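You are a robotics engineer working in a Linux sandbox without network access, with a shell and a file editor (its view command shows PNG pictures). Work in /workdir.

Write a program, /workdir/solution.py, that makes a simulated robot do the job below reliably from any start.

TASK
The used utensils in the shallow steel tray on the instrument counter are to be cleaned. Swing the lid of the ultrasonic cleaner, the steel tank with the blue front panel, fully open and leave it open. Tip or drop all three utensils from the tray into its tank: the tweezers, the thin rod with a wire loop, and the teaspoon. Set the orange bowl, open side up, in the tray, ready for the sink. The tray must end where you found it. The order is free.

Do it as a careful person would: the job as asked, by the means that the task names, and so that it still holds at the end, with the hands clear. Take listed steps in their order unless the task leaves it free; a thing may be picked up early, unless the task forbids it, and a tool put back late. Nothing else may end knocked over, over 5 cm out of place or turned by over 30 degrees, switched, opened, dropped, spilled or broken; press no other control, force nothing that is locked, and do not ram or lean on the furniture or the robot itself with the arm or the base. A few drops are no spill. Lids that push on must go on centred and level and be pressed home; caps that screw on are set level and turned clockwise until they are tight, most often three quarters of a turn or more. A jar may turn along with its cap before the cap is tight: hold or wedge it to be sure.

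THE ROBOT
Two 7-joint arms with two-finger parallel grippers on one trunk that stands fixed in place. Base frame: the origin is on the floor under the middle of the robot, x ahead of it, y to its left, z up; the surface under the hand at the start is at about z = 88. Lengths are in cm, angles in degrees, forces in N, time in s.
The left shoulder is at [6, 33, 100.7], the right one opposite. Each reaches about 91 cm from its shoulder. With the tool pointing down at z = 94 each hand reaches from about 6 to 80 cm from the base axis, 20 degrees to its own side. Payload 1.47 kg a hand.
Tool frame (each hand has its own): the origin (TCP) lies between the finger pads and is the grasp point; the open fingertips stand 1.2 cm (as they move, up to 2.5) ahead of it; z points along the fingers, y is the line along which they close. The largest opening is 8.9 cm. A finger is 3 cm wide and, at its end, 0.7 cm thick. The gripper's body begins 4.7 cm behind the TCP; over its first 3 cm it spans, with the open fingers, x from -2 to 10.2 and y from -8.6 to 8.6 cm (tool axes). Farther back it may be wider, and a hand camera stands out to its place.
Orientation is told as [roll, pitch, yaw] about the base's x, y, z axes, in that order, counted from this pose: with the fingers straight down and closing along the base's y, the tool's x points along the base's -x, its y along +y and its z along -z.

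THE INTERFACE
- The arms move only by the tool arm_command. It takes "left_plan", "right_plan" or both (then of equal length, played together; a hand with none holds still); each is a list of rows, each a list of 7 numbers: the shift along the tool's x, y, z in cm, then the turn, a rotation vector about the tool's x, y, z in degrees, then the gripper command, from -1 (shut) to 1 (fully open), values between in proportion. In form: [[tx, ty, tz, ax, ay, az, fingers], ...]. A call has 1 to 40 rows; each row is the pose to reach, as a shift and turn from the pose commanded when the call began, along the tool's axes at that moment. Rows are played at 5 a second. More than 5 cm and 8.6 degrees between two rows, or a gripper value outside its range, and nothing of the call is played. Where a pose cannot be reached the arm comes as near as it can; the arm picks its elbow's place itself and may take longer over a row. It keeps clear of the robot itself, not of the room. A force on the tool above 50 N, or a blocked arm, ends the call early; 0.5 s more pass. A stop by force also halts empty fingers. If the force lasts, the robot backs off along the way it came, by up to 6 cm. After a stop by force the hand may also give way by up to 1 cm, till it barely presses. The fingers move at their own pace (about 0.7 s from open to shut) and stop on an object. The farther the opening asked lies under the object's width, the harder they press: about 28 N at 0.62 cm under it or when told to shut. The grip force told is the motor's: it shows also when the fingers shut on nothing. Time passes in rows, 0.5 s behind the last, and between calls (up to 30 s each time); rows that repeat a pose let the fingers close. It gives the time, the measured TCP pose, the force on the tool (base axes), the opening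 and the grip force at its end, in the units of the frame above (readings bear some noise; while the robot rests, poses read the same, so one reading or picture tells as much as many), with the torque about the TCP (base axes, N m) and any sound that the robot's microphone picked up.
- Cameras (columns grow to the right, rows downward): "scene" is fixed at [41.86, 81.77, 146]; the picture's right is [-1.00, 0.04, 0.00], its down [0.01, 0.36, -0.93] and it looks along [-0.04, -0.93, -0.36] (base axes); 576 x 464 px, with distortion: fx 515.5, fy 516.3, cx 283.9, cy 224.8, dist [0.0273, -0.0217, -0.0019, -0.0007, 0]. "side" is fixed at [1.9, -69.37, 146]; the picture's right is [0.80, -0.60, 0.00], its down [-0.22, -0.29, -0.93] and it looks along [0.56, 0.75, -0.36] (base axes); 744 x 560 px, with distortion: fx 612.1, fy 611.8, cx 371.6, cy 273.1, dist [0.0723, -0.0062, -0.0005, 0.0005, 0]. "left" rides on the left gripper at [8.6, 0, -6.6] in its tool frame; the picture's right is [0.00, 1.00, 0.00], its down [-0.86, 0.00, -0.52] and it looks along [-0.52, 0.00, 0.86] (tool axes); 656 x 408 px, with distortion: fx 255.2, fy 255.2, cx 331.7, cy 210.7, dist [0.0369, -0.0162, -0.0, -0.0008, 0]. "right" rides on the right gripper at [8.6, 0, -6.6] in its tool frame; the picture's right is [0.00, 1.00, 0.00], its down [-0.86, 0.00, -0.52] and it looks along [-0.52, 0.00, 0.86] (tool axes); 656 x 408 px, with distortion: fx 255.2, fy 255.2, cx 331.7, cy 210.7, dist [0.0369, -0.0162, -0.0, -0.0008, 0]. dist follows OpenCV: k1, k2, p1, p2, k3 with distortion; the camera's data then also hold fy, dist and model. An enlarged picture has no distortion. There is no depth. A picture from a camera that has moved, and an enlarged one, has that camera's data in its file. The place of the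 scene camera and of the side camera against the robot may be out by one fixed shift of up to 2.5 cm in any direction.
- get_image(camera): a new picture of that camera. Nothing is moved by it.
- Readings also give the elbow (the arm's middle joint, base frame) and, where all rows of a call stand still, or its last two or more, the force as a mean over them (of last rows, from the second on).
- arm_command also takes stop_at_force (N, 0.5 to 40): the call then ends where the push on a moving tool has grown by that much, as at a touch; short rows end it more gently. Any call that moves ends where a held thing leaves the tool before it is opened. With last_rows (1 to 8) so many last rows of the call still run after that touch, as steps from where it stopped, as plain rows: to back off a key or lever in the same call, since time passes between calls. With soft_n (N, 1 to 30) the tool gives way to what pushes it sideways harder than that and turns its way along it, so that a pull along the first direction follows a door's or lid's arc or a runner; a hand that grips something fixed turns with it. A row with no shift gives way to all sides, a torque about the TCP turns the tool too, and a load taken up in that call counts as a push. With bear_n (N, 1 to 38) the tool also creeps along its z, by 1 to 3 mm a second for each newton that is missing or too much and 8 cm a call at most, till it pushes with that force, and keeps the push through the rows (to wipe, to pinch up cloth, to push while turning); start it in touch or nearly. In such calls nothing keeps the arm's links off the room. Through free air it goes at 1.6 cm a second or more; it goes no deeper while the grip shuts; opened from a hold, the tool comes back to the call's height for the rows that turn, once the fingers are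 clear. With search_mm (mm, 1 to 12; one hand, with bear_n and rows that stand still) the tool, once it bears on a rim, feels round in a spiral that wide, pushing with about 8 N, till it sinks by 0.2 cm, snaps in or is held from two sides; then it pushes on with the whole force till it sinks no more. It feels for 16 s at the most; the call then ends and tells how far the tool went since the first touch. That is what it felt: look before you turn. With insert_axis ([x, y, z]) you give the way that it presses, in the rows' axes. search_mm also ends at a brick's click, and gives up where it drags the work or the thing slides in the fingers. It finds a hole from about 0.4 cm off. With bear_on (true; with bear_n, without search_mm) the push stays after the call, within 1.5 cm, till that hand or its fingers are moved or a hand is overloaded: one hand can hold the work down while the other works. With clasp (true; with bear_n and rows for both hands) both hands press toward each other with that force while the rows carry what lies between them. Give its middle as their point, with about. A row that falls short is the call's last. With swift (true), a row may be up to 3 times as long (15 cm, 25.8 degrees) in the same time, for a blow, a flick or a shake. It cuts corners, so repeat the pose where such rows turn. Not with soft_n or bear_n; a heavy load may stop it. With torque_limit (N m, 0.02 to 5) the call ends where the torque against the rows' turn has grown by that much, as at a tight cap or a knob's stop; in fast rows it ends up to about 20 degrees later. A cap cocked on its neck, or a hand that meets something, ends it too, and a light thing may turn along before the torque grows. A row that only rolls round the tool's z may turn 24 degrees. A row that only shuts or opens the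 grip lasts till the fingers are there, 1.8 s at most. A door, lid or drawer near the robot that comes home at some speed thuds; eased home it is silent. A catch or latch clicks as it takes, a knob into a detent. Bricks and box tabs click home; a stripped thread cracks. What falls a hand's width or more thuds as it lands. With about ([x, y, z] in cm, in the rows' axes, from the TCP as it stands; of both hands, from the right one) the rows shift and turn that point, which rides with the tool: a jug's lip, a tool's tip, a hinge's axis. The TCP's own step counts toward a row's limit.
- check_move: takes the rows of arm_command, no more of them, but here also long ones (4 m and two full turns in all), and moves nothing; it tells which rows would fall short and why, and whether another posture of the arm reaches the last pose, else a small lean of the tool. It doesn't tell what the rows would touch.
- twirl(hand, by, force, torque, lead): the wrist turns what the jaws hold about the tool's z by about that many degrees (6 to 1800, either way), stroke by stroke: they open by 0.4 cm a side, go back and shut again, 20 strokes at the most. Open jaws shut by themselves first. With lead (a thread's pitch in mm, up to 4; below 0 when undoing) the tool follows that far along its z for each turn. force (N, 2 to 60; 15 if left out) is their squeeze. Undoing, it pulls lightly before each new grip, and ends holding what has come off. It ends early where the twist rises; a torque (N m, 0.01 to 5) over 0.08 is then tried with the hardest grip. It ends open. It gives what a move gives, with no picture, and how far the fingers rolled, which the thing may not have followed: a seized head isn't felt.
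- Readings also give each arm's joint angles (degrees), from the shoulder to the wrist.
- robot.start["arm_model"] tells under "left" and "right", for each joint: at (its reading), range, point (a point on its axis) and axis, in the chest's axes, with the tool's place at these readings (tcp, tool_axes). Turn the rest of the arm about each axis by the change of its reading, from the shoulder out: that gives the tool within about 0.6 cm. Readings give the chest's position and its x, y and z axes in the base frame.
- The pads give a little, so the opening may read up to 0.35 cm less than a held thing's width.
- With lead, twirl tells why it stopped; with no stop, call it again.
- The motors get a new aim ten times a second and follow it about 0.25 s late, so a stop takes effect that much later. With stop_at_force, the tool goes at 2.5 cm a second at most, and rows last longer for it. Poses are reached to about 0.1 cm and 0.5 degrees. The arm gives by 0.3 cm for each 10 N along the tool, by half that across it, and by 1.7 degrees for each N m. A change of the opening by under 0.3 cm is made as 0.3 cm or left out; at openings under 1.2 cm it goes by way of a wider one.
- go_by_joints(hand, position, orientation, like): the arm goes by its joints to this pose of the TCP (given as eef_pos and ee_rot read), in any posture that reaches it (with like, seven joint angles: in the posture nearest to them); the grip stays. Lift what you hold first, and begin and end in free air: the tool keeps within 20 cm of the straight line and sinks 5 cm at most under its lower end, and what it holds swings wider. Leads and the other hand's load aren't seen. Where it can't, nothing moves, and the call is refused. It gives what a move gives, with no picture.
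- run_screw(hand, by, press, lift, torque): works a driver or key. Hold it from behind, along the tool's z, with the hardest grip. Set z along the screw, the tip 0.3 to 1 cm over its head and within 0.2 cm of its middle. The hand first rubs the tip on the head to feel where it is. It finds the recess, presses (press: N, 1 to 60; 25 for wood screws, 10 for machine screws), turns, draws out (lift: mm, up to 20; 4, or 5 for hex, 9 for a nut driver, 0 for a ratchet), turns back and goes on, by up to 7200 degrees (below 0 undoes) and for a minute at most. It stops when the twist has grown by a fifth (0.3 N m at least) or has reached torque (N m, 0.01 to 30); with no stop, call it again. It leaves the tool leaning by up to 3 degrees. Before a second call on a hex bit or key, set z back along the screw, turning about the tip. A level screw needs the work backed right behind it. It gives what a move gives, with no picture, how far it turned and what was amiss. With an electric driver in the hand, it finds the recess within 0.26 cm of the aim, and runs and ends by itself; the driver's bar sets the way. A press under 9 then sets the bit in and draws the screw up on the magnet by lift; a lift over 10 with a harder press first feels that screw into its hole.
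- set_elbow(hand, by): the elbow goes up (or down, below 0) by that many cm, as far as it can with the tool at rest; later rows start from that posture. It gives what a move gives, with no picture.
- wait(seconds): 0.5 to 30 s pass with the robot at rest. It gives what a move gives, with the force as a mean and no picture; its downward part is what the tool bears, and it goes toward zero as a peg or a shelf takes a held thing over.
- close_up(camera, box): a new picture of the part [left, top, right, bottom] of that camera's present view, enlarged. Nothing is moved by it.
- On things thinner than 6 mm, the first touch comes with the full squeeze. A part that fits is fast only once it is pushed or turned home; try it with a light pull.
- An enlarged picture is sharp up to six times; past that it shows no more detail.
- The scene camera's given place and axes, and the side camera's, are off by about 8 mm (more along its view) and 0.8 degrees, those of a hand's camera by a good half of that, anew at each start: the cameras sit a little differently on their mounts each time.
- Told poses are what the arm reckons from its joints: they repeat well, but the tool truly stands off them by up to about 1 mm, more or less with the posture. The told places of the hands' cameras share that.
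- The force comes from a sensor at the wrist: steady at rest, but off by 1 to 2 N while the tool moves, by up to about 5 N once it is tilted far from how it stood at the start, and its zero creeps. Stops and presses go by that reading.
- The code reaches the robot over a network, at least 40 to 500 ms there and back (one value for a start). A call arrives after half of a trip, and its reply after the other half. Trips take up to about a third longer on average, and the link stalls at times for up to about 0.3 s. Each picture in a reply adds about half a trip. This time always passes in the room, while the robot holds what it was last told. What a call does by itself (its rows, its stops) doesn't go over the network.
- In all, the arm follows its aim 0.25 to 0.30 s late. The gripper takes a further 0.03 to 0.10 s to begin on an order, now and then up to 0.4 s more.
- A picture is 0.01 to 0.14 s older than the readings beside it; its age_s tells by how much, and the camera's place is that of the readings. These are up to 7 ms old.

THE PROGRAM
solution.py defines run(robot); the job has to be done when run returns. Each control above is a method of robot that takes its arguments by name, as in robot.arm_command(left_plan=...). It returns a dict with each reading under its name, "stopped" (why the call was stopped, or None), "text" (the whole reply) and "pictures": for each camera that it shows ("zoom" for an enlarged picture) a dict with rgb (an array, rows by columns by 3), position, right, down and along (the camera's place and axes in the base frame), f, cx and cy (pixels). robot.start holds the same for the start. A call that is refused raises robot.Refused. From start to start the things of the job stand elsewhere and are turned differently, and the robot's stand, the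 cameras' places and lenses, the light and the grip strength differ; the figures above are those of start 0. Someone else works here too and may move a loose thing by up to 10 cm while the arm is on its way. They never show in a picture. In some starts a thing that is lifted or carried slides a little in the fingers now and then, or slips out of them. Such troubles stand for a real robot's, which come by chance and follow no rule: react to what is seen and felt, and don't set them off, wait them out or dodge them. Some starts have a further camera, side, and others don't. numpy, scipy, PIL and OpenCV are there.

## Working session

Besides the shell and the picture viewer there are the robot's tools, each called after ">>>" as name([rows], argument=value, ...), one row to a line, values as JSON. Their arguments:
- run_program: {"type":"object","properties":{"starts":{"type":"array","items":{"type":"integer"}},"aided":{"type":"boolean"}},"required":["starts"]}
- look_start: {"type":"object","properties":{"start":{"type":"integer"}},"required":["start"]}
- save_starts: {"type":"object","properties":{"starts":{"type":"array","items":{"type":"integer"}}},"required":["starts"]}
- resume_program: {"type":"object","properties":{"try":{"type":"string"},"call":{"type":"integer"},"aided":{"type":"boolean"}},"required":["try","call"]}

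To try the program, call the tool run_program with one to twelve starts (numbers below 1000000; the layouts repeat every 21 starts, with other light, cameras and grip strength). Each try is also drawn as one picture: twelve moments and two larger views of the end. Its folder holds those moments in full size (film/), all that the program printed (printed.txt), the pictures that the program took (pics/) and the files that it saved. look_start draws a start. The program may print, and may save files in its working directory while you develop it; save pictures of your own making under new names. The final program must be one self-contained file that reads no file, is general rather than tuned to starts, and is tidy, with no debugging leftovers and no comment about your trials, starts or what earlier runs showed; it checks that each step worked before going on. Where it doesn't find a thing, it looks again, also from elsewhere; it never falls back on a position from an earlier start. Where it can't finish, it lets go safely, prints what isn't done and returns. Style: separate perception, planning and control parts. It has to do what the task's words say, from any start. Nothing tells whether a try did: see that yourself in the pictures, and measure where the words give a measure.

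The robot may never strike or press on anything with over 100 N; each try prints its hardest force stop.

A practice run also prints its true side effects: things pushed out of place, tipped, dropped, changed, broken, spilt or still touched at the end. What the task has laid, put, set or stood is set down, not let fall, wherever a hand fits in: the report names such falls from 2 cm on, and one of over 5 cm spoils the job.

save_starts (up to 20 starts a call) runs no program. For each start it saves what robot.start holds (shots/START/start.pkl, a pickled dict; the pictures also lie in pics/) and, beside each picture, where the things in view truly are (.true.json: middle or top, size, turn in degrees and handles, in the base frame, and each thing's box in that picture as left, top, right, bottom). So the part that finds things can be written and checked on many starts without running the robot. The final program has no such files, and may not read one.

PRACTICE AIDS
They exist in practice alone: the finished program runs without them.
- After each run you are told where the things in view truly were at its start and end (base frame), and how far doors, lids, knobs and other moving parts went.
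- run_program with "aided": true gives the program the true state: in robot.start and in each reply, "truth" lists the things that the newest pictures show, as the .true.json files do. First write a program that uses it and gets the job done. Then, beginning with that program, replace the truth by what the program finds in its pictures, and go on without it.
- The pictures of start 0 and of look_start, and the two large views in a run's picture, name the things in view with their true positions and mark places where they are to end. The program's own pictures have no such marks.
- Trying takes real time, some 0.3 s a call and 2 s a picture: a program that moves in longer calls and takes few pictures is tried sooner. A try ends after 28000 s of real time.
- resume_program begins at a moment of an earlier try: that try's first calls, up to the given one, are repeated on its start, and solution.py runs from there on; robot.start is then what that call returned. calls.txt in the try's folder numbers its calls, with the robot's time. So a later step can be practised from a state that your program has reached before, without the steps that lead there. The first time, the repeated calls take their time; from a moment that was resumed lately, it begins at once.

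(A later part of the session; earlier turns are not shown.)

>>> run_program(starts=[21,28], aided=true)

```text
start 21: the program ran to its end; ended at 370 s after 198 calls; force stops 0; side effects: none; picture: runs/011_start21/film.png
truly, at the start (base frame, cm): ultrasonic cleaner lid middle [57.9, -5.0, 106.5], turned to -0.0 degrees (shut 0.0, open 100.0); used tweezers middle [36.5, -5.0, 88.8], turned 93.0 degrees; ultrasonic cleaner middle [58.0, -5.0, 97.0], turned -90.0 degrees; used extractor middle [31.5, -5.0, 88.7], turned 93.0 degrees; teaspoon middle [29.5, -5.0, 89.1], turned 90.0 degrees; orange mask bowl middle [38.6, 15.1, 90.6], turned -147.0 degrees; used instrument tray middle [34.0, -5.0, 89.2], turned 90.0 degrees; ultrasonic cleaner minutes dial middle [48.7, 3.0, 93.0], turned to 0.0 degrees (shut 0.0, open 120.0); ultrasonic cleaner start button middle [49.6, -14.0, 93.0], slid to -0.0 (shut 0.0, open 0.2)
truly, at the end (base frame, cm): ultrasonic cleaner lid middle [68.0, -5.0, 115.1], turned to 100.0 degrees (shut 0.0, open 100.0); used tweezers middle [59.9, -4.8, 97.8], turned 60.0 degrees; ultrasonic cleaner middle [58.0, -5.0, 97.0], turned -90.0 degrees; used extractor middle [54.0, -4.6, 97.7], turned 70.0 degrees; teaspoon middle [61.3, -4.6, 98.1], turned 110.0 degrees; orange mask bowl middle [33.6, -3.4, 91.0], turned -149.0 degrees; used instrument tray middle [33.9, -5.0, 89.2], turned 90.0 degrees; tweezers pouch middle [41.0, 39.0, 88.5], turned -90.0 degrees; pouch sealer seconds dial middle [49.5, 57.3, 93.8], turned to 0.0 degrees (shut 0.0, open 120.0); extractor pouch middle [41.0, 50.0, 88.5], turned -86.0 degrees; tap spout middle [70.7, -59.0, 113.0], turned to 0.0 degrees (shut 0.0, open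 60.0); ultrasonic cleaner start button middle [49.6, -14.0, 93.0], slid to -0.0 (shut 0.0, open 0.2)
truly, parts that move: ultrasonic cleaner lid turns from 0 (shut) to 100 (open) degrees: -0 at the start, -0 to 100 on the way, 100 at the end; ultrasonic cleaner minutes dial turns from 0 (shut) to 120 (open) degrees: 0 at the start, 0 to 0 on the way, 0 at the end; ultrasonic cleaner start button slides from 0 (shut) to 2 (open) mm: -0 at the start, -0 to -0 on the way, -0 at the end; pouch sealer seconds dial turns from 0 (shut) to 120 (open) degrees: 0 at the start, 0 to 0 on the way, 0 at the end; disinfectant spray trigger turns from 0 (shut) to 20 (open) degrees: -0 at the start, -0 to -0 on the way, -0 at the end; tap spout turns from 0 (shut) to 60 (open) degrees: 0 at the start, 0 to 0 on the way, 0 at the end; instrument counter tray door turns from 0 (shut) to 100 (open) degrees: 0 at the start, 0 to 0 on the way, 0 at the end; instrument counter pouch top drawer slides from 0 (shut) to 368 (open) mm: 0 at the start, 0 to 0 on the way, 0 at the end
Trying again, since the held thing slipped out of the fingers.
Trying again, since the fingers missed the rod.
Trying again, since the fingers missed the rod.
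Trying again, since the held thing slipped out of the fingers.
Trying again, since a move was refused: it found no way there; nothing moved.
Trying again, since the bowl wasn't found.
Trying again, since the bowl wasn't found.
Trying again, since the bowl wasn't found.
Trying again, since the bowl wasn't found.

start 28: the program crashed; ended at 278 s after 128 calls; force stops 0; side effects: none; picture: runs/011_start28/film.png
truly, at the start (base frame, cm): ultrasonic cleaner lid middle [51.6, -8.3, 106.5], turned to -0.0 degrees (shut 0.0, open 100.0); used tweezers middle [36.5, -5.0, 88.8], turned 93.0 degrees; ultrasonic cleaner middle [51.7, -8.3, 97.0], turned -91.0 degrees; used extractor middle [31.5, -5.0, 88.7], turned 93.0 degrees; teaspoon middle [29.5, -5.0, 89.1], turned 90.0 degrees; orange mask bowl middle [32.7, 20.6, 90.6], turned -151.0 degrees; used instrument tray middle [34.0, -5.0, 89.2], turned 90.0 degrees; ultrasonic cleaner minutes dial middle [42.5, -0.2, 93.0], turned to 0.0 degrees (shut 0.0, open 120.0); ultrasonic cleaner start button middle [43.2, -17.2, 93.0], slid to -0.0 (shut 0.0, open 0.2)
truly, at the end (base frame, cm): ultrasonic cleaner lid middle [61.6, -8.4, 115.1], turned to 100.0 degrees (shut 0.0, open 100.0); used tweezers middle [51.0, -7.8, 97.8], turned 92.0 degrees; ultrasonic cleaner middle [51.7, -8.3, 97.0], turned -91.0 degrees; used extractor middle [52.2, -7.6, 97.7], turned 90.0 degrees; teaspoon middle [49.4, -11.8, 98.1], turned 100.0 degrees; orange mask bowl middle [32.7, 20.6, 90.6], turned -151.0 degrees; used instrument tray middle [34.0, -5.0, 89.2], turned 90.0 degrees; tweezers pouch middle [41.0, 39.0, 88.5], turned -90.0 degrees; ultrasonic cleaner minutes dial middle [42.4,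 -0.2, 93.0], turned to 0.0 degrees (shut 0.0, open 120.0); extractor pouch middle [41.0, 50.0, 88.5], turned -86.0 degrees; measuring jug middle [64.6, 20.6, 95.5], turned -170.0 degrees; ultrasonic cleaner start button middle [43.2, -17.2, 93.0], slid to -0.0 (shut 0.0, open 0.2); pouch sealer seconds dial middle [49.5, 57.3, 93.8], turned to 0.0 degrees (shut 0.0, open 120.0); instrument counter pouch top drawer middle [42.6, 40.3, 75.5], slid to 0.0 (shut 0.0, open 36.8); tap spout middle [70.7, -59.0, 113.0], turned to 0.0 degrees (shut 0.0, open 60.0); disinfectant spray middle [73.0, 37.0, 99.2], turned -180.0 degrees
truly, parts that move: ultrasonic cleaner lid turns from 0 (shut) to 100 (open) degrees: -0 at the start, -0 to 100 on the way, 100 at the end; ultrasonic cleaner minutes dial turns from 0 (shut) to 120 (open) degrees: 0 at the start, 0 to 0 on the way, 0 at the end; ultrasonic cleaner start button slides from 0 (shut) to 2 (open) mm: -0 at the start, -0 to -0 on the way, -0 at the end; pouch sealer seconds dial turns from 0 (shut) to 120 (open) degrees: 0 at the start, 0 to 0 on the way, 0 at the end; disinfectant spray trigger turns from 0 (shut) to 20 (open) degrees: -0 at the start, -0 to -0 on the way, -0 at the end; tap spout turns from 0 (shut) to 60 (open) degrees: 0 at the start, 0 to 0 on the way, 0 at the end; instrument counter tray door turns from 0 (shut) to 100 (open) degrees: 0 at the start, 0 to 0 on the way, 0 at the end; instrument counter pouch top drawer slides from 0 (shut) to 368 (open) mm: 0 at the start, 0 to 0 on the way, 0 at the end
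Trying again, since there is no free way for the left hand.
Trying again, since there is no free way for the left hand.
Trying again, since the left hand fell short of a pose.
Trying again, since the left hand fell short of a pose.
Trying again, since the left hand fell short of a pose.
Trying again, since the left hand fell short of a pose.
Trying again, since the left hand fell short of a pose.
Traceback (most recent call last):
  File "solution.py", line 1592, in run
    try: _run(_Spy(robot))
         ~~~~^^^^^^^^^^^^^
  File "solution.py", line 1534, in run
    Job(robot).do()
    ~~~~~~~~~~~~~^^
  File "solution.py", line 1530, in do
    self.park(hand)
    ~~~~~~~~~^^^^^^
  File "solution.py", line 1221, in park
    self.travel(hand, Pose(rest.p, tool_axes(180, *lean_of(pose))))
    ~~~~~~~~~~~^^^^^^^^^^^^^^^^^^^^^^^^^^^^^^^^^^^^^^^^^^^^^^^^^^^^
  File "solution.py", line 1211, in travel
    arms.move(hand, route, step)
    ~~~~~~~~~^^^^^^^^^^^^^^^^^^^
  File "solution.py", line 1158, in move
    stopped = self._play(hand, densify(hand, self.pose(hand), route, step, 8.0))
  File "solution.py", line 1147, in _play
    self._check_arrival(hand, part[-1])
    ~~~~~~~~~~~~~~~~~~~^^^^^^^^^^^^^^^^
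  File "solution.py", line 1138, in _check_arrival
    raise Trouble(f"the {hand} hand fell short of a pose")
<run_path>.Trouble: the left hand fell short of a pose
```

```bash
cd /workdir && cut -c1-215 runs/011_start21/log.txt | grep -nE "SEE|SAY|truth (orange|used ex|used tw|tea)|out of|left the" | sed -n 1,100p | cut -c1-170
```

```text
2:      truth used tweezers [36.5, -5.0, 88.8] 93.0 0 None
4:      truth used extractor [31.5, -5.0, 88.7] 93.0 0 None
5:      truth teaspoon [29.5, -5.0, 89.1] 90.0 0 None
6:      truth orange mask bowl [38.6, 15.1, 90.6] -147.0 0 None
15:SEE find_cleaner ('Cleaner', [57.85, -5.19, 88.0], -0.5) [0.82 0.95]
16:SEE find_tray ('Tray', [34.19, -5.16, 88.0], 90.3) [0.7  0.32 0.29]
17:SEE find_bowl None [0.28 0.26 1.4 ]
26:SEE find_bowl None [0.26 0.22 1.83]
35:SEE find_bowl ('Bowl', [38.67, 15.15, 88.0], 0.0, 0) [0.24 0.19 1.59]
39:SEE find_knob ('Cleaner', [57.92, -5.03, 88.0], -0.5) 0.92
61:SEE tank_is_open True [0.14 0.78]
64:SEE find_tray ('Tray', [34.0, -5.2, 88.0], 89.5) [0.78 0.69 0.42]
65:SEE find_utensils [('tweezers', [36.5, -5.0, 88.4], 93.0), ('teaspoon', [29.5, -5.0, 88.4], 90.0), ('rod', [31.5, -5.0, 88.4], 93.0)] []
69:SEE follow_utensil ('tweezers', [36.5, -5.0, 88.4], 93.0) []
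76:      truth used tweezers [36.6, -5.0, 93.3] 93.0 0 None
78:      truth used tweezers [58.0, -4.7, 111.9] 90.0 12 None
80:      truth used tweezers [57.9, -4.6, 104.2] 90.0 12 None
82:      truth used tweezers [59.2, -4.5, 97.8] 71.0 0 None
87:SEE find_tray ('Tray', [33.9, -5.25, 88.0], 90.0) [0.8  0.55 0.35]
88:SEE find_utensils [('teaspoon', [29.5, -5.0, 88.4], 90.0), ('rod', [31.5, -5.0, 88.4], 93.0)] []
92:SEE follow_utensil ('teaspoon', [29.5, -5.0, 88.4], 90.0) []
98:      truth teaspoon [29.7, -5.0, 89.1] 90.0 7 None
100:      truth used extractor [32.1, -5.0, 88.7] 89.0 0 None
101:      truth teaspoon [30.7, -6.3, 89.4] 89.0 8 None
102:  #72 135.6 r 20 [31.06, -4.95, 96.67] [-12, 0, -90] F [0.3, 0.0, -0.1] g 0.0 q [27, -11, 16, 127, 12, 73, -52] stopped in row 1 (right hand): the held thing left the
103:      truth teaspoon [30.6, -6.4, 89.1] 90.0 13 None
105:SAY Trying again, since the held thing slipped out of the fingers.
109:SEE find_tray ('Tray', [33.94, -5.3, 88.0], 89.7) [0.78 0.71 0.35]
110:SEE find_utensils [('teaspoon', [30.6, -6.4, 88.4], 90.0), ('rod', [32.1, -5.0, 88.4], 89.0)] []
114:SEE follow_utensil ('rod', [32.1, -5.0, 88.4], 89.0) []
117:      truth used extractor [32.4, -5.0, 88.7] 86.0 0 None
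118:      truth teaspoon [30.4, -6.4, 89.1] 88.0 18 None
123:SAY Trying again, since the fingers missed the rod.
127:SEE find_tray ('Tray', [33.95, -5.31, 88.0], 89.8) [0.76 0.72 0.33]
128:SEE find_utensils [('teaspoon', [30.4, -6.4, 88.4], 88.0), ('rod', [32.4, -5.0, 88.4], 86.0)] []
132:SEE follow_utensil ('rod', [32.4, -5.0, 88.4], 86.0) []
135:      truth teaspoon [30.4, -6.6, 89.1] 88.0 18 None
138:      truth used extractor [32.6, -5.0, 88.7] 84.0 0 None
139:      truth teaspoon [30.8, -6.8, 89.1] 86.0 18 None
141:      truth teaspoon [30.1, -6.9, 89.1] 87.0 18 None
143:SAY Trying again, since the fingers missed the rod.
147:SEE find_tray ('Tray', [33.95, -5.26, 88.0], 89.9) [0.74 0.72 0.33]
148:SEE find_utensils [('teaspoon', [30.1, -6.9, 88.4], 87.0), ('rod', [32.6, -5.0, 88.4], 84.0)] []
152:SEE follow_utensil ('teaspoon', [30.1, -6.9, 88.4], 87.0) []
158:      truth teaspoon [30.1, -6.9, 89.1] 89.0 13 None
159:  #109 185.1 r 5 [30.08, -6.76, 95.47] [0, 0, -93] F [0.1, -0.1, -0.1] g 0.0 q [28, -23, 18, 140, 8, 61, -47] stopped in row 5 (right hand): the held thing left the t
160:      truth teaspoon [29.5, -7.6, 89.1] 88.0 13 None
162:SAY Trying again, since the held thing slipped out of the fingers.
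166:SEE find_tray ('Tray', [33.95, -5.31, 88.0], 90.0) [0.72 0.33 0.26]
167:SEE find_utensils [('teaspoon', [29.5, -7.6, 88.4], 88.0), ('rod', [32.6, -5.0, 88.4], 84.0)] []
171:SEE follow_utensil ('rod', [32.6, -5.0, 88.4], 84.0) []
178:      truth used extractor [32.6, -5.0, 93.2] 84.0 0 None
180:      truth used extractor [57.9, -5.1, 112.1] 90.0 12 None
182:      truth used extractor [57.9, -4.9, 104.1] 90.0 12 None
184:      truth used extractor [54.0, -4.6, 97.7] 70.0 90 None
189:SEE find_tray ('Tray', [33.84, -3.38, 88.0], 89.4) [0.71 0.7  0.29]
190:SEE find_utensils [('teaspoon', [29.5, -7.6, 88.4], 88.0)] []
194:SEE follow_utensil ('teaspoon', [29.5, -7.6, 88.4], 88.0) []
198:      truth teaspoon [30.0, -7.6, 89.1] 86.0 5 None
200:      truth teaspoon [29.9, -7.6, 89.1] 85.0 0 None
202:      truth teaspoon [30.0, -7.6, 89.5] 78.0 76 None
204:      truth teaspoon [31.0, -7.6, 93.9] 78.0 76 None
206:      truth teaspoon [58.2, -4.9, 112.7] 82.0 96 None
208:      truth teaspoon [58.2, -4.8, 104.8] 82.0 96 None
210:      truth used tweezers [59.9, -4.8, 97.8] 60.0 0 None
211:      truth teaspoon [61.3, -4.6, 98.1] 110.0 0 None
214:SAY Trying again, since a move was refused: it found no way there; nothing moved.
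222:SEE find_bowl ('Bowl', [38.67, 15.06, 88.0], 0.0, 0) [0.07 0.07 1.25]
226:SEE follow_bowl ('Bowl', [38.59, 14.95, 88.0], 0.0, 0) []
229:SEE follow_bowl ('Bowl', [38.59, 14.9, 88.0], 0.0, 0) []
232:      truth orange mask bowl [38.5, 14.8, 90.7] -149.0 1 None
234:      truth orange mask bowl [38.4, 14.9, 94.3] -149.0 2 None
236:      truth orange mask bowl [33.6, -3.5, 94.4] -149.0 2 None
238:      truth orange mask bowl [33.7, -3.4, 91.2] -149.0 2 None
240:      truth orange mask bowl [33.6, -3.4, 91.0] -149.0 0 None
247:SEE find_bowl None [0.72 0.7  3.09]
250:SEE find_bowl None [0.61 0.59 5.8 ]
253:SEE find_bowl None [0.54 0.54 1.41]
254:SAY Trying again, since the bowl wasn't found.
259:SEE find_bowl None [0.73 0.7  3.45]
262:SEE find_bowl None [0.63 0.61 6.13]
265:SEE find_bowl None [0.56 0.55 1.39]
266:SAY Trying again, since the bowl wasn't found.
271:SEE find_bowl None [0.72 0.7  3.03]
274:SEE find_bowl None [0.62 0.6  5.75]
277:SEE find_bowl None [0.55 0.54 1.69]
278:SAY Trying again, since the bowl wasn't found.
283:SEE find_bowl None [0.7  0.68 3.26]
286:SEE find_bowl None [0.6  0.58 5.83]
289:SEE find_bowl None [0.53 0.52 1.52]
290:SAY Trying again, since the bowl wasn't found.
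```

```bash
cd /workdir && cut -c1-235 runs/011_start28/log.txt | tail -32; grep -B12 -m1 "refused" runs/011_start21/log.txt | cut -c1-200
```

```text
      truth used extractor [50.8, -8.1, 112.1] 90.0 1 None
  #107 225.6 r 16 [50.76, -8.07, 106.32] [0, 0, -91] F [-0.4, -0.4, 0.1] g 0.59 q [21, 7, 9, 93, -1, 80, -60] 
      truth used extractor [50.8, -8.1, 104.1] 89.0 0 None
  #108 227.0 r 2 [50.75, -8.07, 106.32] [0, 0, -91] F [-0.1, -0.4, 0.1] g 2.99 q [21, 7, 9, 93, -1, 80, -60] 
      truth used tweezers [51.0, -7.8, 97.8] 92.0 0 None
      truth used extractor [52.2, -7.6, 97.7] 90.0 0 None
      truth teaspoon [49.4, -11.8, 98.1] 100.0 13 None
  #109 228.2 r 3 [50.81, -8.13, 114.38] [0, 0, -90] F [-0.3, -0.4, -0.2] g 2.99 q [21, 10, 9, 76, -2, 95, -60] 
  #110 234.0 r 23 [35.94, -38.07, 125.8] [0, 0, 180] F [0.1, -0.3, -0.3] g 2.99 q [12, -22, -14, 88, -6, 113, -3] 
  #111 240.0 r 0 [35.99, -38.04, 126.01] [0, 45, -180] F [1.6, -0.8, 1.4] g 2.99 q [-55, -32, 11, 101, -144, -76, 138] 
  #112 243.2 l 13 [32.92, 18.26, 110.01] [0, 0, 90] F [0.1, -0.3, -0.3] g 5.47 q [-38, -7, 60, 99, -174, -85, 111] 
  #113 244.6 l 2 [32.93, 18.27, 109.99] [0, 0, 90] F [-0.2, 0.0, -0.1] g 8.87 q [-38, -8, 60, 99, -174, -85, 111] 
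  #114 get_image left
  #115 248.4 l 23 [32.95, 20.89, 109.83] [0, 0, -164] F [0.1, -0.4, 0.0] g 8.87 q [-78, -39, 61, 106, -146, -95, 175]  ('left hand out of reach, approached as fa', 'row 14 (row 14: joint 6, 7 at its end (1 is at the shoulder)')
SAY Trying again, since the left hand fell short of a pose.
  #116 251.9 l 14 [32.88, 18.25, 109.94] [0, 0, 90] F [0.1, -0.1, 0.0] g 8.87 q [-52, -13, 67, 100, -168, -86, 104] 
  #117 get_image left
  #118 255.5 l 23 [32.87, 21.01, 109.77] [0, 0, -164] F [0.1, 0.0, 0.0] g 8.87 q [-78, -40, 60, 106, -146, -95, 174]  ('left hand out of reach, approached as fa', 'row 14 (row 14: joint 6, 7 at its end (1 is at the shoulder)')
SAY Trying again, since the left hand fell short of a pose.
  #119 258.9 l 14 [32.97, 18.12, 110.02] [0, 0, 90] F [-0.1, -0.2, -0.3] g 8.87 q [-52, -12, 68, 99, -169, -86, 105] 
  #120 get_image left
  #121 262.6 l 23 [32.89, 20.97, 109.83] [0, 1, -164] F [-0.4, 0.2, -0.2] g 8.87 q [-78, -39, 60, 106, -146, -95, 175]  ('left hand out of reach, approached as fa', 'row 14 (row 14: joint 6, 7 at its end (1 is at the shoulder)')
SAY Trying again, since the left hand fell short of a pose.
  #122 266.1 l 14 [32.9, 18.17, 110.01] [0, 0, 90] F [-0.3, -0.6, 0.0] g 8.87 q [-52, -12, 68, 99, -168, -86, 105] 
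  #123 get_image left
  #124 269.7 l 23 [32.89, 20.91, 109.82] [0, 0, -165] F [0.0, -0.7, 0.1] g 8.87 q [-78, -40, 61, 106, -146, -95, 175]  ('left hand out of reach, approached as fa', 'row 14 (row 14: joint 6, 7 at its end (1 is at the shoulder)')
SAY Trying again, since the left hand fell short of a pose.
  #125 273.1 l 14 [32.97, 18.24, 110.0] [0, 0, 90] F [-0.5, -0.5, 0.0] g 8.87 q [-52, -13, 68, 99, -168, -86, 104] 
  #126 get_image left
  #127 276.7 l 23 [32.96, 20.95, 109.8] [0, 0, -164] F [-0.1, -0.2, 0.1] g 8.87 q [-78, -39, 61, 106, -146, -95, 175]  ('left hand out of reach, approached as fa', 'row 14 (row 14: joint 6, 7 at its end (1 is at the shoulder)')
SAY Trying again, since the left hand fell short of a pose.
  #128 277.8 l 7 [33.54, 24.28, 112.76] [0, 0, -168] F [0.0, 0.1, -0.2] g 8.87 q [-77, -30, 61, 100, -154, -95, 175]  ('left hand out of reach, approached as fa', 'row 2 (row 2: joint 6, 7 at its end (1 is at the shoulder); ')
      truth teaspoon [30.0, -7.6, 89.5] 78.0 76 None
  #138 233.2 r 5 [31.03, -7.56, 95.57] [-12, 0, -92] F [0.0, -0.1, -0.4] g 0.32 q [27, -14, 13, 132, 11, 71, -54] 
      truth teaspoon [31.0, -7.6, 93.9] 78.0 76 None
  #139 238.1 r 20 [57.58, -5.01, 114.27] [11, 6, -90] F [-0.3, -0.2, -0.5] g 0.32 q [22, 14, 8, 74, -2, 80, -60] 
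      truth teaspoon [58.2, -4.9, 112.7] 82.0 96 None
  #140 241.8 r 16 [57.57, -4.9, 106.34] [11, 6, -90] F [-0.1, -0.1, -0.2] g 0.32 q [21, 12, 8, 90, -2, 66, -59] 
      truth teaspoon [58.2, -4.8, 104.8] 82.0 96 None
  #141 243.0 r 2 [57.58, -4.9, 106.34] [11, 6, -90] F [0.1, 0.2, -0.1] g 3.01 q [21, 12, 8, 90, -2, 66, -60] 
      truth used tweezers [59.9, -4.8, 97.8] 60.0 0 None
      truth teaspoon [61.3, -4.6, 98.1] 110.0 0 None
  #142 244.3 r 3 [57.56, -4.79, 114.27] [10, 6, -90] F [-0.1, 0.0, 0.0] g 3.01 q [22, 14, 9, 74, -2, 80, -59] 
  #143 250.3 r 24 [35.97, -38.04, 125.98] [-6, 11, 180] F [0.1, 0.1, -0.3] g 3.01 q [17, -32, -18, 97, -4, 103, 0] 
SAY Trying again, since a move was refused: it found no way there; nothing moved.
```

```bash
cd /workdir; ls; wc -l src/*.py; cat mk.sh; cat src/00_head.py src/10_geometry.py src/20_models.py
```

```text
mk.sh
pics
runs
shots
solution.py
src
start0
tools
v
   10 src/00_head.py
  114 src/10_geometry.py
  162 src/20_models.py
  103 src/30_views.py
  187 src/32_patterns.py
   68 src/34_utensils.py
  108 src/36_bowl.py
  333 src/40_planning.py
   88 src/50_control.py
  361 src/60_job.py
   58 src/dev_tail.py
 1592 total
cd /workdir; cat src/[0-6]*.py > solution.py
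[ "$1" = final ] || { echo "TRUE_SPOON=${1:-0}" >> solution.py; cat src/dev_tail.py >> solution.py; }
"""Open the ultrasonic cleaner, drop the three utensils into it, set the bowl in the tray."""

from functools import cached_property, lru_cache
from itertools import islice, product

import cv2
import numpy as np
from scipy import ndimage, optimize
from scipy.spatial.transform import Rotation

# ======================================================================================
# Geometry
# ======================================================================================

UP = np.array([0.0, 0.0, 1.0])
TOOL_DOWN = np.diag([-1.0, 1.0, -1.0])


def turn(axis, degrees):
    return Rotation.from_rotvec(np.radians(degrees) * np.asarray(axis, float)).as_matrix()


def direction(degrees):
    return np.array([np.cos(np.radians(degrees)), np.sin(np.radians(degrees)), 0.0])


def bearing(vector):
    return float(np.degrees(np.arctan2(vector[1], vector[0])))


def wrap(degrees, period=360.0):
    return (degrees + period / 2) % period - period / 2


def norm(vector):
    return float(np.linalg.norm(vector))


class Pose:
    """A rigid frame: origin p and axes R (as columns)."""

    def __init__(self, p, R=np.eye(3)):
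        self.p = np.array(p, float)
        self.R = np.array(R, float)

    @classmethod
    def upright(cls, x, y, z, yaw):
        return cls([x, y, z], turn(UP, yaw))

    @property
    def yaw(self):
        return bearing(self.R[:, 0])

    def out(self, points):
        """Points of this frame in its parent frame."""
        return np.asarray(points, float) @ self.R.T + self.p

    def into(self, points):
        """Points of the parent frame in this frame."""
        return (np.asarray(points, float) - self.p) @ self.R

    def __mul__(self, other):
        return Pose(self.out(other.p), self.R @ other.R)

    def inverse(self):
        return Pose(-self.p @ self.R, self.R.T)

    def shifted(self, vector):
        return Pose(self.p + vector, self.R)

    def raised(self, height):
        return self.shifted(UP * height)

    def at_height(self, z):
        return self.raised(z - self.p[2])

    def backed(self, distance):
        return self.shifted(-distance * self.R[:, 2])

    def angle_to(self, other):
        return float(np.degrees(Rotation.from_matrix(self.R.T @ other.R).magnitude()))


class Solid:
    """A union of boxes (x0, x1, y0, y1, z0, z1) that share one frame."""

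    def __init__(self, boxes, pose=Pose([0, 0, 0])):
        self.boxes = np.array(boxes, float).reshape(-1, 3, 2)
        self.pose = pose

    def distance(self, points):
        """Least signed distance of the points from the solid."""
        local = self.pose.into(points)[:, None, :]
        outside = np.maximum(self.boxes[:, :, 0] - local, local - self.boxes[:, :, 1])
        return float(np.min(np.linalg.norm(np.maximum(outside, 0), axis=2)
                            + np.minimum(outside.max(axis=2), 0)))

    def edge_points(self, spacing):
        """Points along the edges of all boxes."""
        points = []
        for box in self.boxes:
            for axis in range(3):
                spans = list(box)
                spans[axis] = np.linspace(*box[axis], int(np.ptp(box[axis]) / spacing) + 2)
                points.append(np.stack(np.meshgrid(*spans), axis=-1).reshape(-1, 3))
        return self.pose.out(np.unique(np.vstack(points), axis=0))


def tool_axes(yaw, tilt=0.0, heading=0.0):
    """Tool axes: fingers down, turned by yaw, then tilted to point toward the heading."""
    return turn(direction(heading - 90), tilt) @ turn(UP, yaw) @ TOOL_DOWN


def split_axes(R):
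    """Inverse of tool_axes: the yaw, and the tilt as a rotation vector in degrees."""
    tilt = np.degrees(np.arccos(np.clip(-R[2, 2], -1, 1)))
    axis = direction(bearing(R[:, 2]) - 90)
    return bearing((turn(axis, -tilt) @ R @ TOOL_DOWN)[:, 0]), axis * tilt



def lean_of(pose):
    """Tilt and heading of a tool's fingers."""
    return norm(split_axes(pose.R)[1]), bearing(pose.R[:, 2])
# ======================================================================================
# Shapes of the robot and of the things (cm)
# ======================================================================================

COUNTER_Z = 88.0
HEADROOM_Z = 151.0           # wall cabinets hang over the rear of the counter ...
CABINET_X = 47.0             # ... from about here on
HANDS = ("left", "right")
SHOULDER = {"left": np.array([6.0, 33.0, 100.7]), "right": np.array([6.0, -33.0, 100.7])}
ARM_SPAN = 64.8              # shoulder to wrist centre, stretched
WRIST_BACK, WRIST_ASIDE = 24.7, 7.6
MAX_GAP = 8.88
PAD_HALF_WIDTH = 1.55
CAMERA_IN_TOOL = Pose([8.6, 0, -6.6], [[0, -0.856, -0.517], [1, 0, 0], [0, -0.517, 0.856]])


def other(hand):
    return "left" if hand == "right" else "right"


def fingertip(gap):
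    """How far the fingertips stand ahead of the TCP."""
    return float(np.interp(gap, [0, 1.5, 3, 5, 7, MAX_GAP], [2.42, 2.46, 2.43, 2.22, 1.8, 1.2]))


def finger_boxes(gap):
    tip, inner = fingertip(gap), gap / 2
    one = [(-PAD_HALF_WIDTH, PAD_HALF_WIDTH, inner, inner + 0.72, tip - 4.0, tip),
           (-0.8, 0.8, inner, inner + 1.4, tip - 4.0, tip - 0.87)]
    return one + [(x0, x1, -y1, -y0, z0, z1) for x0, x1, y0, y1, z0, z1 in one]


def palm_boxes(gap):
    """The hand behind the fingers: linkage, housing, connector, camera and wrist."""
    knuckle = float(np.interp(gap, [0, 1.5, 3, 5, MAX_GAP], [5.2, 6.0, 6.6, 7.4, 8.7]))
    joint = gap / 2 + 1.9
    return [(-1.5, 1.5, -joint, joint, -4.7, fingertip(gap) - 4.0),
            (-0.8, 0.8, -joint - 1.8, joint + 1.8, -4.7, -2.9),
            (-0.8, 0.8, -knuckle, knuckle, -8.0, -3.9),
            (-2.9, 2.9, -5.1, 5.1, -9.0, -4.7),
            (-3.9, 3.9, -5.1, 5.1, -16.0, -9.0),
            (-6.1, -3.5, -1.8, 1.8, -12.2, -7.8),
            (7.0, 11.0, -1.5, 1.5, -10.0, -6.0),
            (3.0, 8.0, -0.6, 0.6, -12.8, -8.0),
            (-4.0, 4.0, -5.6, 5.6, -20.0, -16.0),
            (-4.5, 4.5, -4.5, 4.5, -30.0, -20.0)]


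@lru_cache(maxsize=None)
def finger_points(gap):
    return Solid(finger_boxes(gap)).edge_points(0.5)


@lru_cache(maxsize=None)
def palm_points(gap):
    return Solid(palm_boxes(gap)).edge_points(2.5)


def hand_points(gap):
    return np.vstack([Solid(finger_boxes(gap)).edge_points(2.0), palm_points(gap)])


def hand_solid(pose, gap):
    return Solid(finger_boxes(gap) + palm_boxes(gap), pose)


class Cleaner:
    """Frame on the counter under its middle; x points from the front panel to the hinge."""

    HALF_DEPTH, HALF_WIDTH, HEIGHT = 8.3, 13.3, 18.0
    HINGE = (8.5, 0.0, 18.6)
    OPEN_ANGLE = 100.0
    LID = (-16.5, -0.5, -13.0, 13.0, -0.4, 0.2)      # in the lid's frame, which sits on the hinge
    KNOB = np.array([-13.5, 0.0, 2.1])
    KNOB_RADIUS = 1.4
    WALL = 1.3
    TANK_FLOOR = 9.5

    def __init__(self, pose, lid_angle=0.0):
        self.pose = pose
        self.lid_angle = lid_angle

    def lid_frame(self, angle):
        return self.pose * Pose(self.HINGE, turn([0, 1, 0], angle))

    def lid(self, angle=None):
        (x, _, z), r = self.KNOB, self.KNOB_RADIUS
        return Solid([self.LID, (x - r, x + r, -r, r, 0.2, z + 0.4)],
                     self.lid_frame(self.lid_angle if angle is None else angle))

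    def body(self):
        d, w, h, t = self.HALF_DEPTH, self.HALF_WIDTH, self.HEIGHT, self.WALL
        dial, button = (-d - 2.2, -d, 6.6, 9.4, 3.6, 6.4), (-d - 0.6, -d, -10.1, -7.9, 3.9, 6.1)
        return Solid([(-d, d, -w, w, 0, self.TANK_FLOOR), dial, button,
                      (-d, t - d, -w, w, 0, h), (d - t, d, -w, w, 0, h),
                      (-d, d, -w, t - w, 0, h), (-d, d, w - t, w, 0, h)], self.pose)


class Tray:
    """Frame on the counter under its middle; x runs along its length."""

    HALF_LENGTH, HALF_WIDTH, HEIGHT, FLOOR, WALL = 10.0, 6.5, 2.5, 0.4, 0.3

    def __init__(self, pose):
        self.pose = pose

    def walls(self):
        l, w, h, t = self.HALF_LENGTH, self.HALF_WIDTH, self.HEIGHT, self.WALL
        return Solid([(-l, l, -w, t - w, 0, h), (-l, l, w - t, w, 0, h),
                      (-l, t - l, -w, w, 0, h), (l - t, l, -w, w, 0, h)], self.pose)

    def holds(self, point, margin=0.0):
        x, y, _ = np.abs(self.pose.into(point))
        return x < self.HALF_LENGTH - margin and y < self.HALF_WIDTH - margin

    def level(self, point):
        """The height of what a thing at that place rests on: the tray's floor or the counter."""
        return COUNTER_Z + self.FLOOR * self.holds(point)


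class Bowl:
    """Frame under the middle of its foot."""

    RADIUS, HEIGHT = 5.72, 5.3
    PROFILE = [(RADIUS, 5.22), (5.4, 3.8), (4.8, 2.0), (4.0, 0.7), (2.9, 0.0)]      # radius, height

    def __init__(self, pose):
        self.pose = pose
        self.tilt = float(np.degrees(np.arccos(min(pose.R[2, 2], 1.0))))

    def solid(self):
        r, h = self.RADIUS, self.HEIGHT
        return Solid([(-r * a, r * a, -r * b, r * b, 0, h)
                      for a, b in ((1, 0.4), (0.9, 0.7), (0.7, 0.9), (0.4, 1))], self.pose)


class Utensil:
    """Frame under its middle; x runs along it. Parts are (from, to, width, top, height to pinch at)."""

    PARTS = {"tweezers": [(-4.8, -2.0, 0.7, 0.8, 0.65), (-2.0, 4.8, 1.0, 0.8, 0.65)],
             "rod": [(-6.0, -3.0, 0.5, 0.4, 0.3), (-3.0, 3.0, 0.6, 0.6, 0.3), (3.0, 6.0, 0.5, 0.4, 0.3)],
             "teaspoon": [(-7.0, -4.5, 0.8, 0.4, 0.2), (-4.5, -3.0, 0.75, 0.65, 0.45), (-3.0, -1.5, 0.65, 1.0, 0.7),
                          (-1.5, 0.0, 0.6, 1.3, 1.0), (0.0, 2.0, 0.5, 1.4, 1.2), (2.0, 7.0, 2.9, 1.4, 0.9)]}
    HOLDS = {"tweezers": (0.0, -1.0, 1.0, -2.0, 2.0, -3.0, 3.0),
             "rod": (0.0, -1.0, 1.0, -1.8, 1.8, -2.5, 2.5),
             "teaspoon": (0.1, -0.5, -1.3, -2.8)}

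    def __init__(self, kind, pose):
        self.kind = kind
        self.pose = pose

    def solid(self):
        return Solid([(a, b, -w / 2, w / 2, 0, top) for a, b, w, top, _ in self.PARTS[self.kind]], self.pose)

    def contact(self, along):
        """Width and height of the place that the pads meet when they shut there."""
        return max((w, height) for a, b, w, _, height in self.PARTS[self.kind]
                   if a < along + PAD_HALF_WIDTH and b > along - PAD_HALF_WIDTH)

    def coincides(self, other):
        along, aside, _ = np.abs(self.pose.into(other.pose.p))
        return along < 5 and aside < 0.6 and abs(wrap(self.pose.yaw - other.pose.yaw, 180)) < 12
```

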